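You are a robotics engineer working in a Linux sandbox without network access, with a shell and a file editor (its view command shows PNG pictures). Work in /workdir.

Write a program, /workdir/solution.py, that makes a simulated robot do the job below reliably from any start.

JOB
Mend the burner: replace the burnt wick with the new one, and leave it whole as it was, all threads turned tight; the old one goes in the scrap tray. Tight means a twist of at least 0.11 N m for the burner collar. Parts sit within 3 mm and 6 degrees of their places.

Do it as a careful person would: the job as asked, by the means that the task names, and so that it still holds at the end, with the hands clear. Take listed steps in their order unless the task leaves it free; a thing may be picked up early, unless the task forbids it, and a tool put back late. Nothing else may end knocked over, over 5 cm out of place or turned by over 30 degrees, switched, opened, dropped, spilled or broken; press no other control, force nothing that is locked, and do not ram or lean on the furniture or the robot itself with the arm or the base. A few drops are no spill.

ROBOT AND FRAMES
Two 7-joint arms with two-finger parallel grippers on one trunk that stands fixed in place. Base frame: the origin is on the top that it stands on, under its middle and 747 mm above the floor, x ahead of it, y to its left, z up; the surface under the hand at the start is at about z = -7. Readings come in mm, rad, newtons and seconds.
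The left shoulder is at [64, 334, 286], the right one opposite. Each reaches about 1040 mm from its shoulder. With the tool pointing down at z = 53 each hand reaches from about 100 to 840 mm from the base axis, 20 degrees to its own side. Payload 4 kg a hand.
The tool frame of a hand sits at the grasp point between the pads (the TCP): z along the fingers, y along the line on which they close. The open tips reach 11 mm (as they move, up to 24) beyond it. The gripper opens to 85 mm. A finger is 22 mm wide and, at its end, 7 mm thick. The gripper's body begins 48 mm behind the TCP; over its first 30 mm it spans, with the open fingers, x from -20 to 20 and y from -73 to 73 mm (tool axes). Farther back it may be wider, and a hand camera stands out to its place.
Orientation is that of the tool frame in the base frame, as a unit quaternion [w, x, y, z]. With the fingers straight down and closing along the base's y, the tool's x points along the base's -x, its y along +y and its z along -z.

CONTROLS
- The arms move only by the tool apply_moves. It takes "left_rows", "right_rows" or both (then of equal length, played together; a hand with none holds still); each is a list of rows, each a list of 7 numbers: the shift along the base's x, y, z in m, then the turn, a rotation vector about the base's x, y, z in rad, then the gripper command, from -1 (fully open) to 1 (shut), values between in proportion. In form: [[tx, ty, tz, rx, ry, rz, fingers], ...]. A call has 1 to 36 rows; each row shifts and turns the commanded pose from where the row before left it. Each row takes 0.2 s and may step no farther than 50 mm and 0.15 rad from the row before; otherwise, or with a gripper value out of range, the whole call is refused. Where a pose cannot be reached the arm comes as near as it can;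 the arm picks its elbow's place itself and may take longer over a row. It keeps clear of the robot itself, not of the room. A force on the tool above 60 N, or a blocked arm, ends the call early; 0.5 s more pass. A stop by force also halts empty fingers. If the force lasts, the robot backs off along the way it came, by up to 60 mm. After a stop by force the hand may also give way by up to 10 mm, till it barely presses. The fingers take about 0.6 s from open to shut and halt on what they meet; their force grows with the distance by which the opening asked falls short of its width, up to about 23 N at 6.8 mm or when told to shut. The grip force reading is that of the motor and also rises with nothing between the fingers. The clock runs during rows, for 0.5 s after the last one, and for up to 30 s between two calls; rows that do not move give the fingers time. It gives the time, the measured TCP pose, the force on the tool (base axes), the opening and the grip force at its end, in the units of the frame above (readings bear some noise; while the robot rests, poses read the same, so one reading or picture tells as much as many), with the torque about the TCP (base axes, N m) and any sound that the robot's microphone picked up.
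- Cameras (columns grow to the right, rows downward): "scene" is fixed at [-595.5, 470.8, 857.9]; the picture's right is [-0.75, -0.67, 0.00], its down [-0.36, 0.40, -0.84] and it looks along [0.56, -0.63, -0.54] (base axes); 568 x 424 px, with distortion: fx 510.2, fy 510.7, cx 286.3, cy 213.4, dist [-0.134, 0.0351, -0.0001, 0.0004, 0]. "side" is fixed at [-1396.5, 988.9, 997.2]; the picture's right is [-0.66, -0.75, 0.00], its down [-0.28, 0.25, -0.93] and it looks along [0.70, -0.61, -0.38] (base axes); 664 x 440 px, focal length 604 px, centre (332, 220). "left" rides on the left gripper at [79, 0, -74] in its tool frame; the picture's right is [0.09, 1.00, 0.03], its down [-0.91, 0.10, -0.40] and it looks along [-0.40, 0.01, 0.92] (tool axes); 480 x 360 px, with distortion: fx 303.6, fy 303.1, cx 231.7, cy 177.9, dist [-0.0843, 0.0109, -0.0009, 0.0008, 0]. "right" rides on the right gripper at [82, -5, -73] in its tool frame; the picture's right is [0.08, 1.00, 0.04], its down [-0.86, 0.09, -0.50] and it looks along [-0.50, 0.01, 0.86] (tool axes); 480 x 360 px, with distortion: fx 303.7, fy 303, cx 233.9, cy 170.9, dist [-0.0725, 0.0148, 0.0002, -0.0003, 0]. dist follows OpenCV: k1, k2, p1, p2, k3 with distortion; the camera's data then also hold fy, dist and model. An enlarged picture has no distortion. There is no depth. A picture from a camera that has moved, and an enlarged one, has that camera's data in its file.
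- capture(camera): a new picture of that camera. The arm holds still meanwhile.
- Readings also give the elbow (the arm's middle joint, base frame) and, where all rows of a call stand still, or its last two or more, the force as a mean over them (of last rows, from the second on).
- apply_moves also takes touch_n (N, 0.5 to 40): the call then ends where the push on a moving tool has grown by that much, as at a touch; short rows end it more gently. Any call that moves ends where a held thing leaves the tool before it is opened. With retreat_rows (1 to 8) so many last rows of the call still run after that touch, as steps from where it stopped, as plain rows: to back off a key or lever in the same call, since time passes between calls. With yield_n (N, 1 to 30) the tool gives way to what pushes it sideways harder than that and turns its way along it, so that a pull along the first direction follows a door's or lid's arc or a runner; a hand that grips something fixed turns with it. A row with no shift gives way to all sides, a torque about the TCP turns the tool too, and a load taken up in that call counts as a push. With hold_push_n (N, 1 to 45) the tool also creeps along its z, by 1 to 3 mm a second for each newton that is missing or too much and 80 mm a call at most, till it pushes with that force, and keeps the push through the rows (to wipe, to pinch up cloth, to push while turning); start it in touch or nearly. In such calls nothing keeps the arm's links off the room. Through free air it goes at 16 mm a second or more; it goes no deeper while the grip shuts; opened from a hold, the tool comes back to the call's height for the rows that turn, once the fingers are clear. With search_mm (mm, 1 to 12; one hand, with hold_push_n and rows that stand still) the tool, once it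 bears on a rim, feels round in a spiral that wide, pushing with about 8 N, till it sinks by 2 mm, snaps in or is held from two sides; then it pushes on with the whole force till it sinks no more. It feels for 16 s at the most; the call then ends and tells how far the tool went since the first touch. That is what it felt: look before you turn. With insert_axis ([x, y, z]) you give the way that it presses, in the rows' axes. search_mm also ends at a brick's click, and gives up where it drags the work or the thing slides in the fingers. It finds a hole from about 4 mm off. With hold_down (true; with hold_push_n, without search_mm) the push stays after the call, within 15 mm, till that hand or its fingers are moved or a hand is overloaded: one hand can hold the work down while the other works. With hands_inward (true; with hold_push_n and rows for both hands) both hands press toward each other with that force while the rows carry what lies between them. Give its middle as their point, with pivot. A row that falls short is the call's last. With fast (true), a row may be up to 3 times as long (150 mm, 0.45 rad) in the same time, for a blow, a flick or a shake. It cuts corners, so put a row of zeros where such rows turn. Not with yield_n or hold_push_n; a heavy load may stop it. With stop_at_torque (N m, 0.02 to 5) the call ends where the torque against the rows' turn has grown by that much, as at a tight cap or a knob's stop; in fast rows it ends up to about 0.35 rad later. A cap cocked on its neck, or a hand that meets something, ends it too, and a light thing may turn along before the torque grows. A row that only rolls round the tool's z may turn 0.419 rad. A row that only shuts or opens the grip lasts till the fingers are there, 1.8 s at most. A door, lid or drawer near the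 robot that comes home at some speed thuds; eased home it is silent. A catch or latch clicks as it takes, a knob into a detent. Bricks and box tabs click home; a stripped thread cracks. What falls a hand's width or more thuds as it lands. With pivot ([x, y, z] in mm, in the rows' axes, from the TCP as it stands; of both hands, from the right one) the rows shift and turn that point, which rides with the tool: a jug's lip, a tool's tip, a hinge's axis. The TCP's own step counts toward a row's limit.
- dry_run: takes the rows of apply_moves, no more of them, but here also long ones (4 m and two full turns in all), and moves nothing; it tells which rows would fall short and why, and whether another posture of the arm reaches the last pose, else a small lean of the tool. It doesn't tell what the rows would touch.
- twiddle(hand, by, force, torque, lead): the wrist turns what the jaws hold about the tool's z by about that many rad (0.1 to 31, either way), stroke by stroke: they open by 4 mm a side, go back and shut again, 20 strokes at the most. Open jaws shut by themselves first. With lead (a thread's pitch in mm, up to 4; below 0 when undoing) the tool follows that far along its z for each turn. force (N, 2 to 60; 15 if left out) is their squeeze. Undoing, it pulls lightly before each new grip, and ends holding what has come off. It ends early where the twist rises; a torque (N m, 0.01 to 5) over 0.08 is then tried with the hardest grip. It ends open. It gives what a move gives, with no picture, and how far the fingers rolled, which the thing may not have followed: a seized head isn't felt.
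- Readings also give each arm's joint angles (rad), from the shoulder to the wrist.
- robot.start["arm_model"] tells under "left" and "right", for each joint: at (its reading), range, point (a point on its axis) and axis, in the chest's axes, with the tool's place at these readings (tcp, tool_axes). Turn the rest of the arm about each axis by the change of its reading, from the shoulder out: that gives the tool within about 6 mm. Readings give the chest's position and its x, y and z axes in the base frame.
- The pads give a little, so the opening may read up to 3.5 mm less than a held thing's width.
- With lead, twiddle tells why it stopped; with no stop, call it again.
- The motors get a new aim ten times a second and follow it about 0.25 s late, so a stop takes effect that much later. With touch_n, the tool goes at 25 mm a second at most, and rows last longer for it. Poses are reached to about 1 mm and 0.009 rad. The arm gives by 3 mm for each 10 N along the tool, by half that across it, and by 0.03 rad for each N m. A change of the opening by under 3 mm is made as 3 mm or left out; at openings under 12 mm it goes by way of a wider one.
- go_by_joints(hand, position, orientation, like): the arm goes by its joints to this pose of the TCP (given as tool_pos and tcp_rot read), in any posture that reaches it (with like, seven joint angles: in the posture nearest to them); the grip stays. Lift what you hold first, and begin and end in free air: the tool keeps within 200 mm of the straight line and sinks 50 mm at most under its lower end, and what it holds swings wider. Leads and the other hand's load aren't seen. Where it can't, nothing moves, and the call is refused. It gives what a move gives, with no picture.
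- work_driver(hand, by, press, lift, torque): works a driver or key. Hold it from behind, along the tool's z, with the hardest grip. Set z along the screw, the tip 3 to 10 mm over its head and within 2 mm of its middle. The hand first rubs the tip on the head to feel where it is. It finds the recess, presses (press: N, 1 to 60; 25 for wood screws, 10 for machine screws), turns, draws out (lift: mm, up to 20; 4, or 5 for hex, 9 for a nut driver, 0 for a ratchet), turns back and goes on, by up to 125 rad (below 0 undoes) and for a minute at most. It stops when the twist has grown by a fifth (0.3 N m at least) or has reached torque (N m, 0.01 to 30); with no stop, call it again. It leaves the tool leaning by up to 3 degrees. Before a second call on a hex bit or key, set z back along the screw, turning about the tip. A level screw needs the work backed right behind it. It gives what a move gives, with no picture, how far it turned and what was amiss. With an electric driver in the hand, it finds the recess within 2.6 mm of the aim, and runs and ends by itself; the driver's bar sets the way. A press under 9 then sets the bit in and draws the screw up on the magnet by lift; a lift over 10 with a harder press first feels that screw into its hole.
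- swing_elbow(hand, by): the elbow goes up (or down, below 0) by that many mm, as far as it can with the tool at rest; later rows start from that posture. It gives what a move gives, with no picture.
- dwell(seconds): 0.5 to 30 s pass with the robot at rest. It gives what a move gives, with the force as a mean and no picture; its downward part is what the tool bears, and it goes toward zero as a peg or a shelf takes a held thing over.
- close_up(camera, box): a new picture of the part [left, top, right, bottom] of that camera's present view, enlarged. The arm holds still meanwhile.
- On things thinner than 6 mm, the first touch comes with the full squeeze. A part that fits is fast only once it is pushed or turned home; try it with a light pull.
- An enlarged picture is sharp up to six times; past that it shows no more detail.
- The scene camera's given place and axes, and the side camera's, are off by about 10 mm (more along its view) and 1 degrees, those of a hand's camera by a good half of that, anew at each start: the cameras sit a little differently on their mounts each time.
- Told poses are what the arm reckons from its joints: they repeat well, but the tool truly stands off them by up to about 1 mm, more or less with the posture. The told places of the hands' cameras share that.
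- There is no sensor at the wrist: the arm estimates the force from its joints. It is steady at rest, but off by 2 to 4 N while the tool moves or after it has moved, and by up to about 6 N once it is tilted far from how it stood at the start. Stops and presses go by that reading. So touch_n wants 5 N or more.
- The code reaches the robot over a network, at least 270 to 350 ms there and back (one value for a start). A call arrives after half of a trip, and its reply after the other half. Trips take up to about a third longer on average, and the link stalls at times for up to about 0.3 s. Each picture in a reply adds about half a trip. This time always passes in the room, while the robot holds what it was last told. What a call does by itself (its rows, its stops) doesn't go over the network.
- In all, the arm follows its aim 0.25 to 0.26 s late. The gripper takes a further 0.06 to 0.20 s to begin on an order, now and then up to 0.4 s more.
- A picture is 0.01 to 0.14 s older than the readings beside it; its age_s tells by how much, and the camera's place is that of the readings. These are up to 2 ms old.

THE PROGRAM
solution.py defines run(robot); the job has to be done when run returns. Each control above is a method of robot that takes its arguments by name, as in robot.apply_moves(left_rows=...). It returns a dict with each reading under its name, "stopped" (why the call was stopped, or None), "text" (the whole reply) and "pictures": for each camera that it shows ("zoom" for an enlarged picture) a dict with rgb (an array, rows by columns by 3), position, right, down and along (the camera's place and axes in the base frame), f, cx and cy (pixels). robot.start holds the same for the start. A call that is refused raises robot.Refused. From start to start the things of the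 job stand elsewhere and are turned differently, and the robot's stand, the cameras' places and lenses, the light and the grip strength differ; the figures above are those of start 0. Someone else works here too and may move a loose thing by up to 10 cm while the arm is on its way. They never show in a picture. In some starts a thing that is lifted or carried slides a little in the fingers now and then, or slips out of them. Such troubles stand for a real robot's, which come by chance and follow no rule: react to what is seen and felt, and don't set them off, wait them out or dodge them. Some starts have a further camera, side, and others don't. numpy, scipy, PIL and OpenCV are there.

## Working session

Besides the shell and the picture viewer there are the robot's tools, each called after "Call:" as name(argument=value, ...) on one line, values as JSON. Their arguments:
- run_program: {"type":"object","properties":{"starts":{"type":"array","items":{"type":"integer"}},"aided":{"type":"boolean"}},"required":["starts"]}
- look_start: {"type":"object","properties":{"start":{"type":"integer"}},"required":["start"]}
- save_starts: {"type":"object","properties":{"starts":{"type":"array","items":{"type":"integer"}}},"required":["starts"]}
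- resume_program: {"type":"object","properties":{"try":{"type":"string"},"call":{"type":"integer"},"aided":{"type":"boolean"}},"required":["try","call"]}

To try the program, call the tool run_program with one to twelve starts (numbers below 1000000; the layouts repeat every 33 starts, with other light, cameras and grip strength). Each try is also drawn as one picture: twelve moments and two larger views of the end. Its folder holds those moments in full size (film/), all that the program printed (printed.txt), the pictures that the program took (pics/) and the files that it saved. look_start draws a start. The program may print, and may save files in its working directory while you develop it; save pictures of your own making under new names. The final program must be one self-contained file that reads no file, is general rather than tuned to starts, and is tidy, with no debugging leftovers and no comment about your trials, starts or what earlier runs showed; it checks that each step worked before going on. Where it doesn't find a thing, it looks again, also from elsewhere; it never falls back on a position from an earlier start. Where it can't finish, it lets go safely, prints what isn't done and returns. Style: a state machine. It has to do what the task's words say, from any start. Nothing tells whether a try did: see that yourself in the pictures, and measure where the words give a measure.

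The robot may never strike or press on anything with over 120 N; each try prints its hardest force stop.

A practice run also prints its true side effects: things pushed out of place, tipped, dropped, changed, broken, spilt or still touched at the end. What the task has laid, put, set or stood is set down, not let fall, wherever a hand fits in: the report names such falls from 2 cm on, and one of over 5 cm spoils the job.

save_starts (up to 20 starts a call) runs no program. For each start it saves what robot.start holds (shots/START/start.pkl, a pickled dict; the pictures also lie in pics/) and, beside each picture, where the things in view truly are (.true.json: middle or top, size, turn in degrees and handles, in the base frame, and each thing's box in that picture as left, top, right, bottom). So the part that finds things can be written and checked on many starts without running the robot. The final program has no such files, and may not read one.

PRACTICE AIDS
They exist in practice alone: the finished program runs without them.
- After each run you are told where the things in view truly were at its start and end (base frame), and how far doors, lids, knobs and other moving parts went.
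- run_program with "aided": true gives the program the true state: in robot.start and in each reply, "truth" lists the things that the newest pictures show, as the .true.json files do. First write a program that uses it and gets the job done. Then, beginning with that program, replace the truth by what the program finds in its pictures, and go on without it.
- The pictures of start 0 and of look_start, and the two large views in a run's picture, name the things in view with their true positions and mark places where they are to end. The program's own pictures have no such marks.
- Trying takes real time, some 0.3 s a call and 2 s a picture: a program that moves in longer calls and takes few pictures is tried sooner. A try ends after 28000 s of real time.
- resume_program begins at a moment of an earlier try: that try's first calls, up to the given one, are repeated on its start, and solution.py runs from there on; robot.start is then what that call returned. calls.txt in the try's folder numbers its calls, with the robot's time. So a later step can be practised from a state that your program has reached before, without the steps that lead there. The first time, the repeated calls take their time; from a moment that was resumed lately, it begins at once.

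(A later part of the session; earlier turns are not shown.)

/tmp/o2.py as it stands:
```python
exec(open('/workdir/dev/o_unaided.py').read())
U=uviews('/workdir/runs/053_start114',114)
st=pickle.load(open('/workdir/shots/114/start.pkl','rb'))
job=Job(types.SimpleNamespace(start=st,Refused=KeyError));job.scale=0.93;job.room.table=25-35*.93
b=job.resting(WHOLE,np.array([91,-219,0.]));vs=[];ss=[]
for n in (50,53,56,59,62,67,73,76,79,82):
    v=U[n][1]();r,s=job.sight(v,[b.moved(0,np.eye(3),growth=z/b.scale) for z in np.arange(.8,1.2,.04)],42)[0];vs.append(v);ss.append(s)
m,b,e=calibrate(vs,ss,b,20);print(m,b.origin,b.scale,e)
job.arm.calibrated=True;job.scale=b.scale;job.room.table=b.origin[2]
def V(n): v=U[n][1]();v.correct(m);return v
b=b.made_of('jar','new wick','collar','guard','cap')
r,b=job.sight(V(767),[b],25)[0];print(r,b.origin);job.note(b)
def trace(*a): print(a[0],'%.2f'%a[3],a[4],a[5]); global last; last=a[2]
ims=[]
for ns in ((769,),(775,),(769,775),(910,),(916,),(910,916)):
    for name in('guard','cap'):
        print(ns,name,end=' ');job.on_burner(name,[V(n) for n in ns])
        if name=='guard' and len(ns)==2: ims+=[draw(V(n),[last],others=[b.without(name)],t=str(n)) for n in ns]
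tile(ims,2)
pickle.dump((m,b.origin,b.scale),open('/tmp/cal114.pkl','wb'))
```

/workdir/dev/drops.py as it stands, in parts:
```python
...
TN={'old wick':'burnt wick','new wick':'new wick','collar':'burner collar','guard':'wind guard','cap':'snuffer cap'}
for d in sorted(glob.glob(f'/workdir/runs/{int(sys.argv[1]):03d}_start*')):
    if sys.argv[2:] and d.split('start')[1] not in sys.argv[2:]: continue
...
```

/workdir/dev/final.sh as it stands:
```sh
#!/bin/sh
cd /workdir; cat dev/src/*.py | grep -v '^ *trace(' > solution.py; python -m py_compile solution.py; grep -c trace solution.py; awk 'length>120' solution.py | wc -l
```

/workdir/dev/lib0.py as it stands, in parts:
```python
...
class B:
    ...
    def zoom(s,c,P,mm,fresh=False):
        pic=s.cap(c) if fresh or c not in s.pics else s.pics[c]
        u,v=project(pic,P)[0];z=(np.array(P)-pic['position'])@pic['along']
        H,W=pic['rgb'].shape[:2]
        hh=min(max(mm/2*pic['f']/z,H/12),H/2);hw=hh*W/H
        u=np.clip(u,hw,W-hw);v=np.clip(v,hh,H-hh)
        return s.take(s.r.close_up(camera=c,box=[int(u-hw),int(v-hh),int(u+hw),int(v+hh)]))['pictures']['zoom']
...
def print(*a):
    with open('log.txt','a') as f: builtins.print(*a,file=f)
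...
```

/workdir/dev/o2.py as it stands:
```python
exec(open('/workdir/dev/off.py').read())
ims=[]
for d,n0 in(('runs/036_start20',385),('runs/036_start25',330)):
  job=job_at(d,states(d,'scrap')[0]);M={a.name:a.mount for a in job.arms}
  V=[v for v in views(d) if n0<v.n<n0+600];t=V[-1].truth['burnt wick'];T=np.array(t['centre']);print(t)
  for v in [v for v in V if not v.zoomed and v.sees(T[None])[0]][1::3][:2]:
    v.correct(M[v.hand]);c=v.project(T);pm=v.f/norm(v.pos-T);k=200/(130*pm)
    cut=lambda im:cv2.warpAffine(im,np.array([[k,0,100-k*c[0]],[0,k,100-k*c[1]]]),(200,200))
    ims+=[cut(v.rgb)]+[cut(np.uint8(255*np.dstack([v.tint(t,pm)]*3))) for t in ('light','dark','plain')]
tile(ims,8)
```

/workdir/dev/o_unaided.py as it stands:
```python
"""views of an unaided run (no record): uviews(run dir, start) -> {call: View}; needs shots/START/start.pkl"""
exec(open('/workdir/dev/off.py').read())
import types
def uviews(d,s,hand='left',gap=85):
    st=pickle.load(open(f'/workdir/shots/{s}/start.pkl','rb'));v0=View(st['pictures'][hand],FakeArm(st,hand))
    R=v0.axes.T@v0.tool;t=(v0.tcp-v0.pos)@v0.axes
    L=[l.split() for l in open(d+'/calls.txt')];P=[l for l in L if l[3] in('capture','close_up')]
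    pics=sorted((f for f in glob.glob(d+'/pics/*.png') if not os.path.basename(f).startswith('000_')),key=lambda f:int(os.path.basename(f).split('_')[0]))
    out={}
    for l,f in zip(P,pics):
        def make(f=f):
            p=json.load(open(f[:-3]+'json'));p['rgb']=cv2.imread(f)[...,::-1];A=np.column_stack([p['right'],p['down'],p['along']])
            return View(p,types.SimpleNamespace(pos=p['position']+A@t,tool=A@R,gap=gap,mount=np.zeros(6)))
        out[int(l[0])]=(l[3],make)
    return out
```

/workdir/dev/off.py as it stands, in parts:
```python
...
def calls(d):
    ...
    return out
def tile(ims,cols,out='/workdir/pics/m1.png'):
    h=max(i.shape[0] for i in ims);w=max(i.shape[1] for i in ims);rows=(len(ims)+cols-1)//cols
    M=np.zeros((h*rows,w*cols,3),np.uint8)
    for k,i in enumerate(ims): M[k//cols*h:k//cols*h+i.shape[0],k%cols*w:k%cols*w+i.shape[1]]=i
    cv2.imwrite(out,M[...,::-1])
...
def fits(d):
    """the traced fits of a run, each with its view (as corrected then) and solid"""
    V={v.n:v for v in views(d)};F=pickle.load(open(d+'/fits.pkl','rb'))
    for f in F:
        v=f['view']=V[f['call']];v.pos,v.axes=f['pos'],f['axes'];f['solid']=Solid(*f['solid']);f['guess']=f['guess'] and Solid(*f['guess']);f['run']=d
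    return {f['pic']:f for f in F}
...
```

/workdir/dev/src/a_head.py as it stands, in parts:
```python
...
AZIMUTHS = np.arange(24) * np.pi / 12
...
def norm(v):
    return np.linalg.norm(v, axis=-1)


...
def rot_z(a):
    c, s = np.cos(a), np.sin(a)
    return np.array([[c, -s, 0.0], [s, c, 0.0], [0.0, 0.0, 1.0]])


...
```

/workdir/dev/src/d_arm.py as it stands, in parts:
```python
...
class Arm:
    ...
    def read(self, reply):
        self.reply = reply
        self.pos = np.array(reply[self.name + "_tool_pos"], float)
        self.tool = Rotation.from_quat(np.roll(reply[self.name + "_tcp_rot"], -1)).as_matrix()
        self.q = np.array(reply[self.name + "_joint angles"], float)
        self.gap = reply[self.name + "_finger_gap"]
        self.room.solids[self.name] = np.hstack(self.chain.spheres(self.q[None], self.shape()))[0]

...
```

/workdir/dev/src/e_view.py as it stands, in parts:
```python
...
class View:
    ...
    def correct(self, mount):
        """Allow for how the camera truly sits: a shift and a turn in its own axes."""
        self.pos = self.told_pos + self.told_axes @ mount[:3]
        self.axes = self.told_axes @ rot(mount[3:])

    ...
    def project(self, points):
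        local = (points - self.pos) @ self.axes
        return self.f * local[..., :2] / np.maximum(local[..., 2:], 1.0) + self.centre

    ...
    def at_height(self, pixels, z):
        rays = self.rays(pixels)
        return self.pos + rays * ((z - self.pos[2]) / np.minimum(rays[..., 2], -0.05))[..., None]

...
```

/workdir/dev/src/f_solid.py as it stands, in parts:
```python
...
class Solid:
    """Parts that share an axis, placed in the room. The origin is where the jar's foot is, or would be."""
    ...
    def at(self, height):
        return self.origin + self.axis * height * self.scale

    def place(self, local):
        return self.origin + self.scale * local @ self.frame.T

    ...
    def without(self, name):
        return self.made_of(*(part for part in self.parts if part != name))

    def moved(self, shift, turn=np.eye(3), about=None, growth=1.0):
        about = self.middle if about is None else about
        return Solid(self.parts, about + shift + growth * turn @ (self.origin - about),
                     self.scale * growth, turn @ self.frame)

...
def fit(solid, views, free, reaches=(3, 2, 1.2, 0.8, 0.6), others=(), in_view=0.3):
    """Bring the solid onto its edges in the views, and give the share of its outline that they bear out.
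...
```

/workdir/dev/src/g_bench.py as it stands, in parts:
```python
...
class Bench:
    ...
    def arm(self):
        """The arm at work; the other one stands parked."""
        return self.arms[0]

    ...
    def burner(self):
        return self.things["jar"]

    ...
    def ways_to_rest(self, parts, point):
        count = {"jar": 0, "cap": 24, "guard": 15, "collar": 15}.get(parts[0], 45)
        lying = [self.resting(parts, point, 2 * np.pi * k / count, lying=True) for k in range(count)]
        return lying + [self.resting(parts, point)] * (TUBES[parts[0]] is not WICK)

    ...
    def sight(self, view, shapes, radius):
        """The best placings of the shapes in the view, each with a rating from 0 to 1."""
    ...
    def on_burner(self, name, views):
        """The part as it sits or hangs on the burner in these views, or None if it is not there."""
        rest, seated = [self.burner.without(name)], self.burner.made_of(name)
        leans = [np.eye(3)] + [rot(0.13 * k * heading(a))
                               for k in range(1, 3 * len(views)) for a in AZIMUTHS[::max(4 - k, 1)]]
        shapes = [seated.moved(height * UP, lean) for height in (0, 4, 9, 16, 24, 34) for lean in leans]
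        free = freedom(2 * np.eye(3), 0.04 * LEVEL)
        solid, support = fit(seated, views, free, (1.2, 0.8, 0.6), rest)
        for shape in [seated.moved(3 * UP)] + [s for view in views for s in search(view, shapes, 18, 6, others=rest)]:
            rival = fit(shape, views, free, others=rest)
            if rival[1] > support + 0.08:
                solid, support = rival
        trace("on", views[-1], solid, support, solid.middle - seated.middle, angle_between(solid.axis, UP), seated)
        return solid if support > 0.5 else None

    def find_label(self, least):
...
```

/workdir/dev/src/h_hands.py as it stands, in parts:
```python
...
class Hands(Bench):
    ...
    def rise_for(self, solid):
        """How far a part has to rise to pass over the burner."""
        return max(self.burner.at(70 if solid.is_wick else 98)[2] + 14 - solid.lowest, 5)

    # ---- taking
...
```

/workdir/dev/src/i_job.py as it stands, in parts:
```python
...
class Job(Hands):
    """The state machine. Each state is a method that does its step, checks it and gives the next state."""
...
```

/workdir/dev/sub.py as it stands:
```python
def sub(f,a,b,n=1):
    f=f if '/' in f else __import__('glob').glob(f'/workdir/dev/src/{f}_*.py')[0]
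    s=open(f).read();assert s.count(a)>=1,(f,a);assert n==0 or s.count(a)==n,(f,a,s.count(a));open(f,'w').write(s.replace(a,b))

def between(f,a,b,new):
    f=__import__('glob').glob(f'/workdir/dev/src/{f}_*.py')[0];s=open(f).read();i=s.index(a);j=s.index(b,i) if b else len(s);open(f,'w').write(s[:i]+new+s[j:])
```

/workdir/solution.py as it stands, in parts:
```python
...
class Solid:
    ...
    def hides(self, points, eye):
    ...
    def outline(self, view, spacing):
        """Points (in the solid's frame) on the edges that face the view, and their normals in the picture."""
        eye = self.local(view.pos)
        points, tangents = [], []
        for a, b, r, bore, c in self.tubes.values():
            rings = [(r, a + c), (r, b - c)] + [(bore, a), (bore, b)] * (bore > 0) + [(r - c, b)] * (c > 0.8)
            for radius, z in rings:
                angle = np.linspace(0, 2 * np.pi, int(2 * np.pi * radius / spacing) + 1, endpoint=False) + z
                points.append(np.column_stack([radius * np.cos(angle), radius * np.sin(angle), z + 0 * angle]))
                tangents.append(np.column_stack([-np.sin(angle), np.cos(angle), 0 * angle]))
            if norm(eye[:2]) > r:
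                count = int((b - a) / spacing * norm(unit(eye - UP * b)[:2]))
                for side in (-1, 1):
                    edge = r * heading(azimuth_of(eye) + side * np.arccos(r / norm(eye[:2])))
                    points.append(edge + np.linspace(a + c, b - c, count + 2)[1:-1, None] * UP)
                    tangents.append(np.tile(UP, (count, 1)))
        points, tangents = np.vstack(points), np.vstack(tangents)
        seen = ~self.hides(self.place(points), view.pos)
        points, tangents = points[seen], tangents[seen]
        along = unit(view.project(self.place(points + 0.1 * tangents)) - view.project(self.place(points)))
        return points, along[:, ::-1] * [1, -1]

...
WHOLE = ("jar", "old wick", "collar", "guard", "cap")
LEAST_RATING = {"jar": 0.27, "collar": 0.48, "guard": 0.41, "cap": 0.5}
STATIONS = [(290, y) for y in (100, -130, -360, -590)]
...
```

```bash
cd /workdir/dev && cat > /tmp/e3.py <<'EOF'
from sub import *
sub('g','''        """The part as it sits or hangs on the burner in these views, or None if it is not there."""
''','''        """The part as it sits or hangs on the burner, or None if it is not there. The views may disagree a little."""
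''')
sub('g','''        return solid if support > 0.5 else None
''','''        is_there = support > 0.5 or all(fit(solid, [view], free, others=rest)[1] > 0.6 for view in views)
        return solid if is_there else None
''')
sub('h','''        return max(self.burner.at(70 if solid.is_wick else 98)[2] + 14 - solid.lowest, 5)
''','''        top = 70 if solid.is_wick else max(self.burner.without(solid.parts[0]).top, 98)
        return max(self.burner.at(top)[2] + 14 - solid.lowest, 5)
''')
EOF
PYTHONPATH=. python /tmp/e3.py; cd ..; grep -n "rise_for" dev/src/*.py | cut -c1-160; grep -n "self.top\b\|self.foot\b\|def without" -A1 dev/src/f_solid.py | head -20; python /tmp/o2.py | head -3
cat > dev/ends.py <<'EOF'
"""ends.py RUN: the last enlarged picture of each start (the assembled burner)"""
import sys,glob,os,cv2,numpy as np
ims=[]
for d in sorted(glob.glob(f'/workdir/runs/{int(sys.argv[1]):03d}_start*')):
    Z=sorted(glob.glob(d+'/pics/*zoom.png'),key=lambda f:int(os.path.basename(f).split('_')[0]))
    im=cv2.resize(cv2.imread(Z[-int(sys.argv[2]) if sys.argv[2:] else -3]),(240,180),interpolation=cv2.INTER_AREA);im=(255*(im/255)**.7).astype('uint8')
    cv2.putText(im,d.split('start')[1],(2,14),0,.5,(0,255,255),1);ims.append(im)
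while len(ims)%6: ims.append(ims[0]*0)
cv2.imwrite('/workdir/pics/m1.png',np.vstack([np.hstack(ims[i:i+6]) for i in range(0,len(ims),6)]))
EOF
python dev/ends.py 53
```

```text
dev/src/h_hands.py:53:    def rise_for(self, solid):
dev/src/h_hands.py:137:        arm, fitted, rise = self.arm, self.holder(name) != name, self.rise_for(self.part(name))
dev/src/h_hands.py:244:        self.set_down(self.carry(goals, costs, self.rise_for(goals[0])))
dev/src/h_hands.py:251:        goal = self.carry(goals, 2.0 * not_as_it_was, self.rise_for(goals[0]), ignore=["jar"])
dev/src/i_job.py:377:            arm.shift(self.rise_for(self.in_hand()) * UP, step=5)
34:        self.foot = min(tube[0] for tube in self.tubes.values())
35:        self.top = max(tube[1] for tube in self.tubes.values())
36-        self.axis = frame[:, 2]
37:        self.middle = self.at((self.foot + self.top) / 2)
38-        self.lowest = min(min(self.at(a)[2], self.at(b)[2]) - r * scale * norm(self.axis[:2])
--
55:    def without(self, name):
56-        return self.made_of(*(part for part in self.parts if part != name))
[-8.1  -3.99  9.48  0.    0.01 -0.  ] [  92.15 -219.32   -8.09] 0.9416641050469093 0.6821898812575073
0.6659389967727638 [  92.16 -219.76   -8.09]
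(769,) guard on 0.91 [-0.7  -0.34  0.12] 0.01021289155430544
```

View /workdir/pics/m1.png

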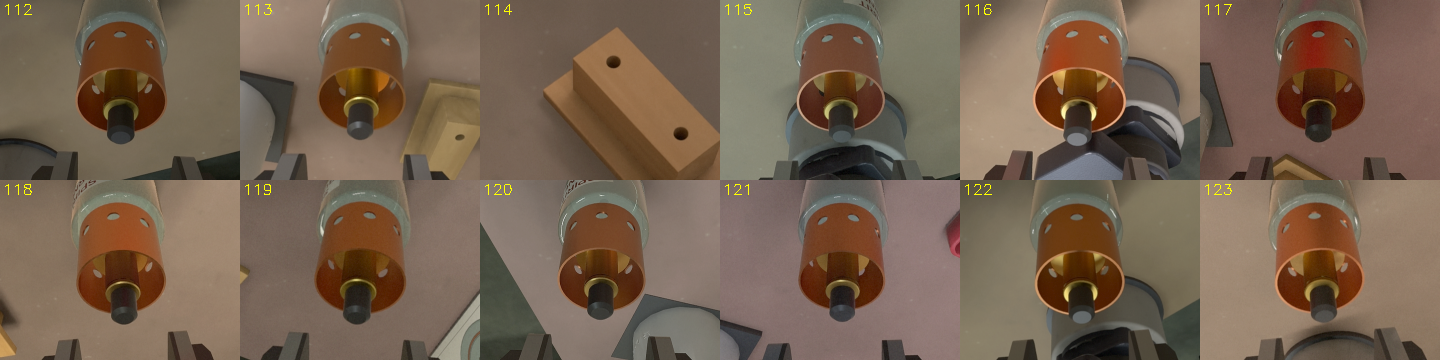

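```bash
cd /workdir && grep -n "self.upright\|self.leans\|self.is_wick" dev/src/f_solid.py; cat > /tmp/o5.py <<'EOF'
exec(open('/workdir/dev/o_unaided.py').read())
old=Solid.outline
def new(self,view,spacing):
    p,n=old(self,view,spacing)
    if self.upright or self.is_wick or not len(p): return p,n
    cells=view.project(self.place(p))*norm(self.middle-view.pos)//(spacing*view.f)
    k=np.unique(cells,axis=0,return_index=True)[1];return p[k],n[k]
O=pickle.load(open('/tmp/a.pkl','rb'))+pickle.load(open('/tmp/b.pkl','rb'))
name=sys.argv[1]
sel=[o for o in O if o[0]=='examine' and o[1]==name and not o[2] and not o[6].startswith('51_14')]
T=sorted((o for o in sel if o[3]<5),key=lambda o:o[4])[:14];F=sorted((o for o in sel if o[3]>30),key=lambda o:-o[4])[:14]
st=pickle.load(open('/workdir/shots/114/start.pkl','rb'));job=Job(types.SimpleNamespace(start=st,Refused=KeyError));job.arm.calibrated=True
cache={}
def rate(v,s):
    out=[]
    for f in(old,new):
        Solid.outline=f;out.append(job.sight(v,[s.moved(0,rot_z(e+t)) for e in AZIMUTHS[::6] for t in (-.2,-.1,0,.1,.2)],25)[0][0])
    return '%.2f>%.2f'%tuple(out)
for kind,L in(('true',T),('false',F)):
    print(name,kind,end=' ')
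    for o in sorted(L,key=lambda o:o[6]):
        r,s=o[6].split('d')[0].split('_');d=f'/workdir/runs/0{r}_start{s}'
        if d not in cache: cache={d:fits(d)}
        f=cache[d][o[7]];print(o[6],rate(f['view'],f['solid']),end='  ')
    print()
if name=='guard':
    U=uviews('/workdir/runs/053_start114',114);m,o,S=pickle.load(open('/tmp/cal114.pkl','rb'));job.scale=S;job.room.table=o[2]
    for n in (892,903,907,965,991,994,1015):
        v=U[n][1]();v.correct(m);c=v.at_height(v.size/2,o[2]+23);Solid.outline=new
        print(n,'%.2f'%job.sight(v,job.ways_to_rest(('guard',),c),25)[0][0],end='  ')
EOF
(python /tmp/o5.py guard > /tmp/g.txt & python /tmp/o5.py collar > /tmp/c.txt; wait); cat /tmp/g.txt; echo; cat /tmp/c.txt
```

```text
33:        self.is_wick = self.tubes == WICK
40:        self.upright = self.axis[2] > 0.7
41:        self.leans = not (self.upright or -0.02 < self.axis[2] < 0.2)
123:        if self.is_wick and abs(self.axis[2]) < 0.5:
guard true 42_102d88 0.76>0.72  42_102d91 0.68>0.70  42_102d93 0.70>0.69  42_102d94 0.69>0.69  45_0d105 0.53>0.53  45_0d116 0.64>0.48  45_0d119 0.62>0.54  45_0d125 0.47>0.51  45_0d130 0.56>0.67  45_0d132 0.46>0.53  45_0d135 0.43>0.54  45_0d139 0.59>0.48  52_1d104 0.47>0.48  52_1d31 0.49>0.50  
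guard false 45_0d142 0.45>0.35  45_14d44 0.56>0.49  45_32d107 0.59>0.39  45_32d108 0.47>0.41  51_15d54 0.51>0.44  51_15d55 0.51>0.40  51_15d58 0.36>0.40  51_15d61 0.43>0.35  51_15d64 0.43>0.30  51_15d75 0.45>0.38  51_15d81 0.51>0.39  51_15d84 0.50>0.43  51_15d91 0.48>0.38  51_15d92 0.43>0.45  
892 0.28  903 0.28  907 0.28  965 0.28  991 0.29  994 0.22  1015 0.30  
collar true 44_64d116 0.75>0.76  44_64d117 0.75>0.76  44_64d129 0.73>0.74  44_64d130 0.73>0.83  44_64d131 0.75>0.76  44_64d92 0.73>0.73  44_64d95 0.75>0.76  44_90d82 0.75>0.75  51_5d81 0.69>0.69  51_5d83 0.69>0.69  52_23d83 0.70>0.70  52_23d85 0.70>0.69  52_23d86 0.69>0.76  52_23d89 0.74>0.81  
collar false 51_5d113 0.52>0.40  51_5d139 0.55>0.36  51_5d167 0.48>0.41  51_5d225 0.50>0.35  51_5d238 0.55>0.41  51_5d244 0.65>0.50  51_5d249 0.48>0.42  51_5d257 0.61>0.42  51_5d314 0.50>0.33  51_5d322 0.50>0.46  51_5d338 0.51>0.30  51_5d352 0.48>0.36  51_5d411 0.48>0.35  51_5d470 0.49>0.38  
```

```bash
cd /workdir/dev && cat > /tmp/e4.py <<'EOF'
from sub import *
sub('f','''        """Points (in the solid's frame) on the edges that face the view, and their normals in the picture."""
''','''        """Points (in the solid's frame) on the edges that face the view, and their normals in the picture.

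        The rims of a toppled part may be seen edge on; where they fall together, they count once.
        """
''')
sub('f','''        seen = ~self.hides(self.place(points), view.pos)
        points, tangents = points[seen], tangents[seen]
''','''        seen = np.flatnonzero(~self.hides(self.place(points), view.pos))
        if not (self.upright or self.is_wick):
            cells = view.project(self.place(points[seen])) * norm(self.middle - view.pos) // (spacing * view.f)
            seen = seen[np.unique(cells @ [1, 1j], return_index=True)[1]]
        points, tangents = points[seen], tangents[seen]
''')
sub('g','"collar": 0.48, "guard": 0.41','"collar": 0.5, "guard": 0.45')
EOF
PYTHONPATH=. python /tmp/e4.py; cd ..; sed -i 's/for f in(old,new):/for f in(old,old):/; s/Solid.outline=new/pass/' /tmp/o5.py; python /tmp/o5.py guard | cut -c1-260; dev/final.sh && cp solution.py bak/final_v3.py
```

```text
guard true 42_102d88 0.72>0.72  42_102d91 0.70>0.70  42_102d93 0.69>0.69  42_102d94 0.69>0.69  45_0d105 0.53>0.53  45_0d116 0.48>0.48  45_0d119 0.54>0.54  45_0d125 0.51>0.51  45_0d130 0.67>0.67  45_0d132 0.53>0.53  45_0d135 0.54>0.54  45_0d139 0.48>0.48  52_1d
guard false 45_0d142 0.35>0.35  45_14d44 0.49>0.49  45_32d107 0.39>0.39  45_32d108 0.41>0.41  51_15d54 0.44>0.44  51_15d55 0.40>0.40  51_15d58 0.40>0.40  51_15d61 0.35>0.35  51_15d64 0.30>0.30  51_15d75 0.38>0.38  51_15d81 0.39>0.39  51_15d84 0.43>0.43  51_15d
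892 0.28  903 0.28  907 0.28  965 0.28  991 0.29  994 0.22  1015 0.30  
0
0
```

Call:
run_program(starts=[124,125,126,127,128,129,130,131,132,135,141,147])

```text
start 124: the program ran to its end; ended at 1253 s after 578 calls; force stops 0; side effects: none; picture: runs/055_start124/film.png
truly, at the start (base frame, mm): burner jar middle [257.0, -24.0, 25.0], turned -48.0 degrees; new wick middle [262.0, -184.0, -1.0], turned -34.0 degrees; wind guard middle [257.0, -24.0, 64.0], turned -48.0 degrees; snuffer cap middle [257.0, -24.0, 86.0], turned -48.0 degrees; burner collar middle [257.0, -24.0, 57.0], turned -48.0 degrees; scrap tray top [227.0, 110.0, -6.0], turned -87.0 degrees; leaflet middle [493.0, 24.0, 128.0], turned -98.0 degrees; mould carton middle [552.0, 344.0, 24.0], turned -117.0 degrees; wick stand middle [269.0, -345.0, 11.0], turned 147.0 degrees; rubber pad middle [320.0, 326.0, 5.0], turned -82.0 degrees; scrap tray middle [227.0, 110.0, 3.0], turned -87.0 degrees; thumb nut middle [357.0, 432.0, 13.0], turned -64.0 degrees; thumb nut middle [338.0, 472.0, 13.0], turned -64.0 degrees; pin block middle [332.0, 484.0, -2.0], turned -64.0 degrees
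truly, at the end (base frame, mm): burner jar middle [257.0, -24.0, 25.0], turned -47.0 degrees; wind guard middle [257.0, -24.0, 64.0], turned -48.0 degrees; snuffer cap middle [257.0, -24.0, 86.0], turned -48.0 degrees; burner collar middle [257.0, -24.0, 57.0], turned -74.0 degrees; burnt wick middle [230.0, 124.0, 3.0], turned -11.0 degrees; scrap tray top [227.0, 110.0, -6.0], turned -87.0 degrees
The burner is mended and the burnt wick lies in the scrap tray.

start 125: the program ran to its end; ended at 1143 s after 501 calls; force stops 0; side effects: none; picture: runs/055_start125/film.png
truly, at the start (base frame, mm): burner jar middle [316.0, -89.0, 24.0], turned -129.0 degrees; new wick middle [250.0, -200.0, -1.0], turned -96.0 degrees; wind guard middle [316.0, -89.0, 63.0], turned -129.0 degrees; snuffer cap middle [316.0, -89.0, 85.0], turned -129.0 degrees; burnt wick middle [316.0, -89.0, 44.0], turned -129.0 degrees; scrap tray top [122.0, -109.0, -6.0], turned -169.0 degrees; leaflet middle [458.0, 6.0, 120.0], turned -84.0 degrees; wick stand middle [218.0, -293.0, 10.0], turned -42.0 degrees
truly, at the end (base frame, mm): burner jar middle [317.0, -89.0, 24.0], turned -129.0 degrees; new wick middle [317.0, -89.0, 44.0], turned -32.0 degrees; wind guard middle [317.0, -89.0, 63.0], turned -129.0 degrees; snuffer cap middle [317.0, -89.0, 85.0], turned -129.0 degrees; burner collar middle [317.0, -89.0, 56.0], turned -136.0 degrees; burnt wick middle [109.0, -113.0, 3.0], turned 15.0 degrees; scrap tray top [122.0, -109.0, -6.0], turned -169.0 degrees
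The burner is mended and the burnt wick lies in the scrap tray.

start 126: the program ran to its end; ended at 1113 s after 511 calls; force stops 0; side effects: none; picture: runs/055_start126/film.png
truly, at the start (base frame, mm): burner jar middle [236.0, -7.0, 28.0], turned -170.0 degrees; new wick middle [152.0, 19.0, 4.0], turned -173.0 degrees; wind guard middle [236.0, -7.0, 64.0], turned -170.0 degrees; snuffer cap middle [236.0, -7.0, 84.0], turned -170.0 degrees; burnt wick middle [236.0, -7.0, 46.0], turned -170.0 degrees; scrap tray top [197.0, 182.0, 0.0], turned -76.0 degrees; leaflet middle [451.0, 160.0, 132.0], turned -81.0 degrees; scrap tray middle [197.0, 182.0, 8.0], turned -76.0 degrees; rubber pad middle [282.0, 408.0, 12.0], turned -81.0 degrees; wick stand middle [187.0, -269.0, 15.0], turned -76.0 degrees; wooden block middle [282.0, 408.0, 2.0], turned -81.0 degrees; mould carton middle [490.0, 503.0, 30.0], turned -71.0 degrees
truly, at the end (base frame, mm): burner jar middle [237.0, -7.0, 28.0], turned -170.0 degrees; new wick middle [237.0, -7.0, 46.0], turned -77.0 degrees; wind guard middle [236.0, -7.0, 64.0], turned -169.0 degrees; snuffer cap middle [237.0, -7.0, 84.0], turned -170.0 degrees; burner collar middle [237.0, -7.0, 57.0], turned 168.0 degrees; burnt wick middle [196.0, 196.0, 8.0], turned -75.0 degrees; scrap tray top [197.0, 182.0, 0.0], turned -76.0 degrees
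The burner is mended and the burnt wick lies in the scrap tray.

start 127: the program ran to its end; ended at 1539 s after 693 calls; force stops 0; side effects: none; picture: runs/055_start127/film.png
truly, at the start (base frame, mm): burner jar middle [266.0, -135.0, 33.0], turned -127.0 degrees; new wick middle [98.0, -90.0, 8.0], turned 93.0 degrees; wind guard middle [266.0, -135.0, 71.0], turned -127.0 degrees; snuffer cap middle [266.0, -135.0, 92.0], turned -127.0 degrees; scrap tray top [251.0, 37.0, 4.0], turned -83.0 degrees; leaflet middle [456.0, -237.0, 129.0], turned -97.0 degrees; wick stand middle [243.0, -383.0, 19.0], turned -35.0 degrees; scrap tray middle [251.0, 37.0, 12.0], turned -83.0 degrees; mould carton middle [652.0, 234.0, 60.0], turned -10.0 degrees
truly, at the end (base frame, mm): burner jar middle [266.0, -135.0, 33.0], turned -126.0 degrees; new wick middle [266.0, -134.0, 52.0], turned 59.0 degrees; wind guard middle [267.0, -134.0, 71.0], turned -133.0 degrees; snuffer cap middle [266.0, -135.0, 92.0], turned -128.0 degrees; burner collar middle [266.0, -135.0, 64.0], turned -135.0 degrees; burnt wick middle [255.0, 51.0, 12.0], turned -28.0 degrees; scrap tray top [251.0, 37.0, 4.0], turned -83.0 degrees
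The burner is mended and the burnt wick lies in the scrap tray.

start 128: the program ran to its end; ended at 1317 s after 605 calls; force stops 0; side effects: none; picture: runs/055_start128/film.png
truly, at the start (base frame, mm): burner jar middle [119.0, -190.0, 31.0], turned -46.0 degrees; new wick middle [243.0, -168.0, 5.0], turned -100.0 degrees; wind guard middle [119.0, -190.0, 70.0], turned -46.0 degrees; snuffer cap middle [119.0, -190.0, 92.0], turned -46.0 degrees; burner collar middle [119.0, -190.0, 63.0], turned -46.0 degrees; burnt wick middle [119.0, -190.0, 50.0], turned -46.0 degrees; scrap tray top [227.0, 0.0, 0.0], turned 66.0 degrees; leaflet middle [509.0, -159.0, 125.0], turned -87.0 degrees; scrap tray middle [227.0, 0.0, 9.0], turned 66.0 degrees
truly, at the end (base frame, mm): burner jar middle [118.0, -191.0, 31.0], turned -45.0 degrees; new wick middle [118.0, -192.0, 50.0], turned -86.0 degrees; wind guard middle [118.0, -191.0, 70.0], turned -46.0 degrees; snuffer cap middle [118.0, -191.0, 92.0], turned -46.0 degrees; burner collar middle [118.0, -191.0, 63.0], turned -176.0 degrees; burnt wick middle [229.0, 15.0, 9.0], turned 1.0 degrees; scrap tray top [227.0, 0.0, 0.0], turned 66.0 degrees
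The burner is mended and the burnt wick lies in the scrap tray.

start 129: the program ran to its end; ended at 1083 s after 484 calls; force stops 0; side effects: none; picture: runs/055_start129/film.png
truly, at the start (base frame, mm): burner jar middle [247.0, 8.0, 33.0], turned -122.0 degrees; new wick middle [152.0, -77.0, 8.0], turned 34.0 degrees; wind guard middle [247.0, 8.0, 71.0], turned -122.0 degrees; snuffer cap middle [247.0, 8.0, 92.0], turned -122.0 degrees; burner collar middle [247.0, 8.0, 64.0], turned -122.0 degrees; scrap tray top [182.0, 177.0, 3.0], turned -78.0 degrees; leaflet middle [481.0, -49.0, 130.0], turned -89.0 degrees; wick stand middle [269.0, -196.0, 19.0], turned -69.0 degrees; rubber pad middle [253.0, 408.0, 14.0], turned -78.0 degrees; wooden block middle [253.0, 408.0, 5.0], turned -78.0 degrees; scrap tray middle [182.0, 177.0, 12.0], turned -78.0 degrees; mould carton middle [468.0, 498.0, 33.0], turned -60.0 degrees; thumb nut middle [252.0, 485.0, 24.0], turned -92.0 degrees
truly, at the end (base frame, mm): burner jar middle [247.0, 8.0, 33.0], turned -122.0 degrees; new wick middle [246.0, 9.0, 52.0], turned 29.0 degrees; wind guard middle [246.0, 9.0, 71.0], turned -122.0 degrees; snuffer cap middle [246.0, 9.0, 92.0], turned -122.0 degrees; burner collar middle [247.0, 8.0, 64.0], turned -127.0 degrees; burnt wick middle [176.0, 189.0, 12.0], turned -146.0 degrees; scrap tray top [182.0, 177.0, 3.0], turned -78.0 degrees
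The burner is mended and the burnt wick lies in the scrap tray.

start 130: the program ran to its end; ended at 2033 s after 911 calls; force stops 0; side effects: none; picture: runs/055_start130/film.png
truly, at the start (base frame, mm): burner jar middle [197.0, -335.0, 32.0], turned -87.0 degrees; new wick middle [220.0, -436.0, 6.0], turned 42.0 degrees; wind guard middle [197.0, -335.0, 73.0], turned -87.0 degrees; snuffer cap middle [197.0, -335.0, 96.0], turned -87.0 degrees; burner collar middle [197.0, -335.0, 66.0], turned -87.0 degrees; burnt wick middle [197.0, -335.0, 53.0], turned -87.0 degrees; scrap tray top [287.0, -143.0, 1.0], turned -76.0 degrees; wick stand middle [339.0, -595.0, 18.0], turned -138.0 degrees; leaflet middle [571.0, -285.0, 127.0], turned -70.0 degrees; rubber pad middle [408.0, 49.0, 11.0], turned -58.0 degrees; wooden block middle [408.0, 49.0, 2.0], turned -58.0 degrees; mould carton middle [568.0, 147.0, 33.0], turned -136.0 degrees; scrap tray middle [287.0, -143.0, 10.0], turned -76.0 degrees; thumb nut middle [333.0, 206.0, 19.0], turned -109.0 degrees
truly, at the end (base frame, mm): burner jar middle [197.0, -336.0, 32.0], turned -87.0 degrees; new wick middle [197.0, -337.0, 53.0], turned 130.0 degrees; wind guard middle [197.0, -337.0, 73.0], turned 116.0 degrees; snuffer cap middle [196.0, -337.0, 96.0], turned -84.0 degrees; burner collar middle [197.0, -336.0, 66.0], turned 81.0 degrees; burnt wick middle [286.0, -159.0, 10.0], turned 0.0 degrees; scrap tray top [287.0, -143.0, 1.0], turned -76.0 degrees
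The burner is mended and the burnt wick lies in the scrap tray.

start 131: the program ran to its end; ended at 1438 s after 647 calls; force stops 0; side effects: none; picture: runs/055_start131/film.png
truly, at the start (base frame, mm): burner jar middle [272.0, -563.0, 27.0], turned 5.0 degrees; new wick middle [192.0, -676.0, 2.0], turned -43.0 degrees; wind guard middle [272.0, -563.0, 66.0], turned 5.0 degrees; snuffer cap middle [272.0, -563.0, 87.0], turned 5.0 degrees; burner collar middle [272.0, -563.0, 59.0], turned 5.0 degrees; burnt wick middle [272.0, -563.0, 47.0], turned 5.0 degrees; scrap tray top [304.0, -413.0, -2.0], turned 169.0 degrees; rubber pad middle [459.0, -45.0, 9.0], turned -41.0 degrees; thumb nut middle [395.0, 52.0, 18.0], turned -80.0 degrees; leaflet middle [543.0, -399.0, 127.0], turned -75.0 degrees; wooden block middle [459.0, -45.0, -1.0], turned -41.0 degrees; wick stand middle [358.0, -634.0, 14.0], turned -127.0 degrees; mould carton middle [622.0, 8.0, 31.0], turned -132.0 degrees; thumb nut middle [387.0, 98.0, 18.0], turned -80.0 degrees; scrap tray middle [304.0, -413.0, 6.0], turned 169.0 degrees; guide pin middle [380.0, 137.0, 17.0], turned -80.0 degrees
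truly, at the end (base frame, mm): burner jar middle [272.0, -564.0, 27.0], turned 6.0 degrees; new wick middle [273.0, -564.0, 47.0], turned -53.0 degrees; wind guard middle [273.0, -564.0, 66.0], turned 5.0 degrees; snuffer cap middle [273.0, -564.0, 87.0], turned 1.0 degrees; burner collar middle [272.0, -564.0, 59.0], turned 96.0 degrees; burnt wick middle [293.0, -407.0, 6.0], turned 151.0 degrees; scrap tray top [304.0, -413.0, -2.0], turned 169.0 degrees
The burner is mended and the burnt wick lies in the scrap tray.

start 132: the program ran to its end; ended at 1672 s after 747 calls; force stops 0; side effects: none; picture: runs/055_start132/film.png
truly, at the start (base frame, mm): burner jar middle [45.0, -189.0, 28.0], turned -104.0 degrees; new wick middle [-9.0, -544.0, 2.0], turned 118.0 degrees; wind guard middle [45.0, -189.0, 69.0], turned -104.0 degrees; snuffer cap middle [45.0, -189.0, 91.0], turned -104.0 degrees; burner collar middle [45.0, -189.0, 61.0], turned -104.0 degrees; scrap tray top [193.0, -90.0, -3.0], turned -104.0 degrees; leaflet middle [435.0, -317.0, 131.0], turned -77.0 degrees; wick stand middle [140.0, -491.0, 14.0], turned -121.0 degrees; mould carton middle [626.0, 137.0, 31.0], turned -100.0 degrees; thumb nut middle [449.0, 185.0, 17.0], turned -41.0 degrees; rubber pad middle [329.0, 167.0, 9.0], turned -44.0 degrees
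truly, at the end (base frame, mm): burner jar middle [45.0, -189.0, 28.0], turned -105.0 degrees; new wick middle [44.0, -189.0, 48.0], turned -53.0 degrees; wind guard middle [45.0, -190.0, 69.0], turned -135.0 degrees; snuffer cap middle [45.0, -189.0, 91.0], turned -104.0 degrees; burner collar middle [45.0, -189.0, 61.0], turned 101.0 degrees; burnt wick middle [184.0, -102.0, 6.0], turned 138.0 degrees; scrap tray top [193.0, -90.0, -3.0], turned -104.0 degrees
The burner is mended and the burnt wick lies in the scrap tray.

start 135: the program did not end by itself; ended at 47259 s after 61124 calls; force stops 0; side effects: none; picture: runs/055_start135/film.png
truly, at the start (base frame, mm): burner jar middle [166.0, -105.0, 30.0], turned -179.0 degrees; new wick middle [73.0, -181.0, 2.0], turned 2.0 degrees; wind guard middle [166.0, -105.0, 72.0], turned -179.0 degrees; snuffer cap middle [166.0, -105.0, 96.0], turned -179.0 degrees; burner collar middle [166.0, -105.0, 64.0], turned -179.0 degrees; scrap tray top [182.0, 90.0, -3.0], turned -77.0 degrees; leaflet middle [501.0, -12.0, 117.0], turned -100.0 degrees; wick stand middle [226.0, -208.0, 15.0], turned -69.0 degrees
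truly, at the end (base frame, mm): burner jar middle [166.0, -105.0, 30.0], turned -179.0 degrees; new wick middle [73.0, -181.0, 2.0], turned 2.0 degrees; wind guard middle [166.0, -105.0, 72.0], turned -179.0 degrees; snuffer cap middle [166.0, -105.0, 96.0], turned -179.0 degrees; burner collar middle [166.0, -105.0, 64.0], turned -179.0 degrees; scrap tray top [182.0, 90.0, -3.0], turned -77.0 degrees

start 141: the program ran to its end; ended at 1254 s after 553 calls; force stops 0; side effects: none; picture: runs/055_start141/film.png
truly, at the start (base frame, mm): burner jar middle [259.0, -298.0, 29.0], turned -63.0 degrees; new wick middle [144.0, -392.0, 5.0], turned 122.0 degrees; wind guard middle [259.0, -298.0, 67.0], turned -63.0 degrees; snuffer cap middle [259.0, -298.0, 88.0], turned -63.0 degrees; burnt wick middle [259.0, -298.0, 48.0], turned -63.0 degrees; scrap tray top [266.0, -14.0, 0.0], turned -96.0 degrees; leaflet middle [500.0, -148.0, 133.0], turned -96.0 degrees; wick stand middle [286.0, -485.0, 16.0], turned -55.0 degrees; scrap tray middle [266.0, -14.0, 9.0], turned -96.0 degrees; rubber pad middle [370.0, 178.0, 11.0], turned -86.0 degrees; wooden block middle [370.0, 178.0, 2.0], turned -86.0 degrees
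truly, at the end (base frame, mm): burner jar middle [259.0, -298.0, 29.0], turned -62.0 degrees; new wick middle [259.0, -298.0, 48.0], turned 133.0 degrees; wind guard middle [259.0, -298.0, 67.0], turned -63.0 degrees; snuffer cap middle [259.0, -299.0, 88.0], turned -63.0 degrees; burner collar middle [259.0, -298.0, 60.0], turned -164.0 degrees; burnt wick middle [268.0, -1.0, 9.0], turned 177.0 degrees; scrap tray top [266.0, -14.0, 0.0], turned -96.0 degrees
The burner is mended and the burnt wick lies in the scrap tray.

start 147: the program ran to its end; ended at 1388 s after 631 calls; force stops 0; side effects: none; picture: runs/055_start147/film.png
truly, at the start (base frame, mm): burner jar middle [91.0, -219.0, 25.0], turned -124.0 degrees; new wick middle [157.0, -275.0, 1.0], turned 60.0 degrees; wind guard middle [91.0, -219.0, 63.0], turned -124.0 degrees; snuffer cap middle [91.0, -219.0, 84.0], turned -124.0 degrees; burner collar middle [91.0, -219.0, 56.0], turned -124.0 degrees; scrap tray top [229.0, -83.0, -4.0], turned -112.0 degrees; leaflet middle [432.0, -215.0, 129.0], turned -88.0 degrees; rubber pad middle [409.0, 90.0, 7.0], turned -93.0 degrees; wooden block middle [409.0, 90.0, -2.0], turned -93.0 degrees; thumb nut middle [422.0, 176.0, 16.0], turned -104.0 degrees; mould carton middle [644.0, 125.0, 29.0], turned -109.0 degrees; thumb nut middle [434.0, 223.0, 16.0], turned -104.0 degrees; scrap tray middle [229.0, -83.0, 5.0], turned -112.0 degrees; pin block middle [438.0, 238.0, 0.0], turned -104.0 degrees; guide pin middle [444.0, 262.0, 16.0], turned -104.0 degrees
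truly, at the end (base frame, mm): burner jar middle [92.0, -220.0, 25.0], turned -125.0 degrees; new wick middle [92.0, -220.0, 44.0], turned -50.0 degrees; wind guard middle [92.0, -220.0, 63.0], turned -124.0 degrees; snuffer cap middle [92.0, -220.0, 84.0], turned -124.0 degrees; burner collar middle [92.0, -220.0, 56.0], turned -92.0 degrees; burnt wick middle [222.0, -97.0, 5.0], turned 135.0 degrees; scrap tray top [229.0, -83.0, -4.0], turned -112.0 degrees
The burner is mended and the burnt wick lies in the scrap tray.
```

```bash
cd /workdir; ls runs | sed 's/_.*//' | uniq -c | tail -4; ls runs/055_start135 ; ls runs/055_start135/pics | wc -l; python - <<'EOF'
L=[l.split() for l in open('/workdir/runs/055_start135/calls.txt')]
code={'apply_moves':'m','go_by_joints':'j','capture':'c','close_up':'Z','dwell':'d'}
print(len(L),''.join(code.get(l[3],'?') for l in L[:260]))
for l in L[100:104]+L[1000:1012]+L[-4:]: print(*l)
EOF
```

```text
     12 051
     12 052
     12 053
     12 055
calls.txt
film
film.png
pics
printed.txt
solution.py
98
30615 mmjjjjjjmcmcmcZZZZZZZZjmcmcmcZZjmcmcmcjmcmcmcjZjZjZjZjZjZjZjZjZjjZjmcmcmcjmcmcmcZjjjjjjjjmcmcmcjjjjmcmcmcjjjjjjjjjjjjjjjjjjjjjjjjjjjjjjjjjjjjjjjjjjjjjjjjjjjjjjjjjjjjjjjjjjjjjjjjjjjjjjjjjjjjjjjjjjjjjjjjjjjjjjjjjjjjjjjjjjjjjjjjjjjjjjjjjjjjjjjjjjjjjjjjjjjjjjjjjjj
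101 244.4 s capture
102 245.9 s apply_moves
103 246.2 s capture
104 247.7 s apply_moves
1001 1635.8 s go_by_joints
1002 1637.3 s go_by_joints
1003 1638.8 s go_by_joints
1004 1640.4 s go_by_joints
1005 1641.9 s go_by_joints
1006 1643.3 s go_by_joints
1007 1644.9 s go_by_joints
1008 1646.5 s go_by_joints
1009 1648.0 s go_by_joints
1010 1649.5 s go_by_joints
1011 1651.0 s go_by_joints
1012 1652.7 s go_by_joints
30612 47254.2 s go_by_joints
30613 47255.7 s go_by_joints
30614 47257.2 s go_by_joints
30615 47258.9 s go_by_joints
```

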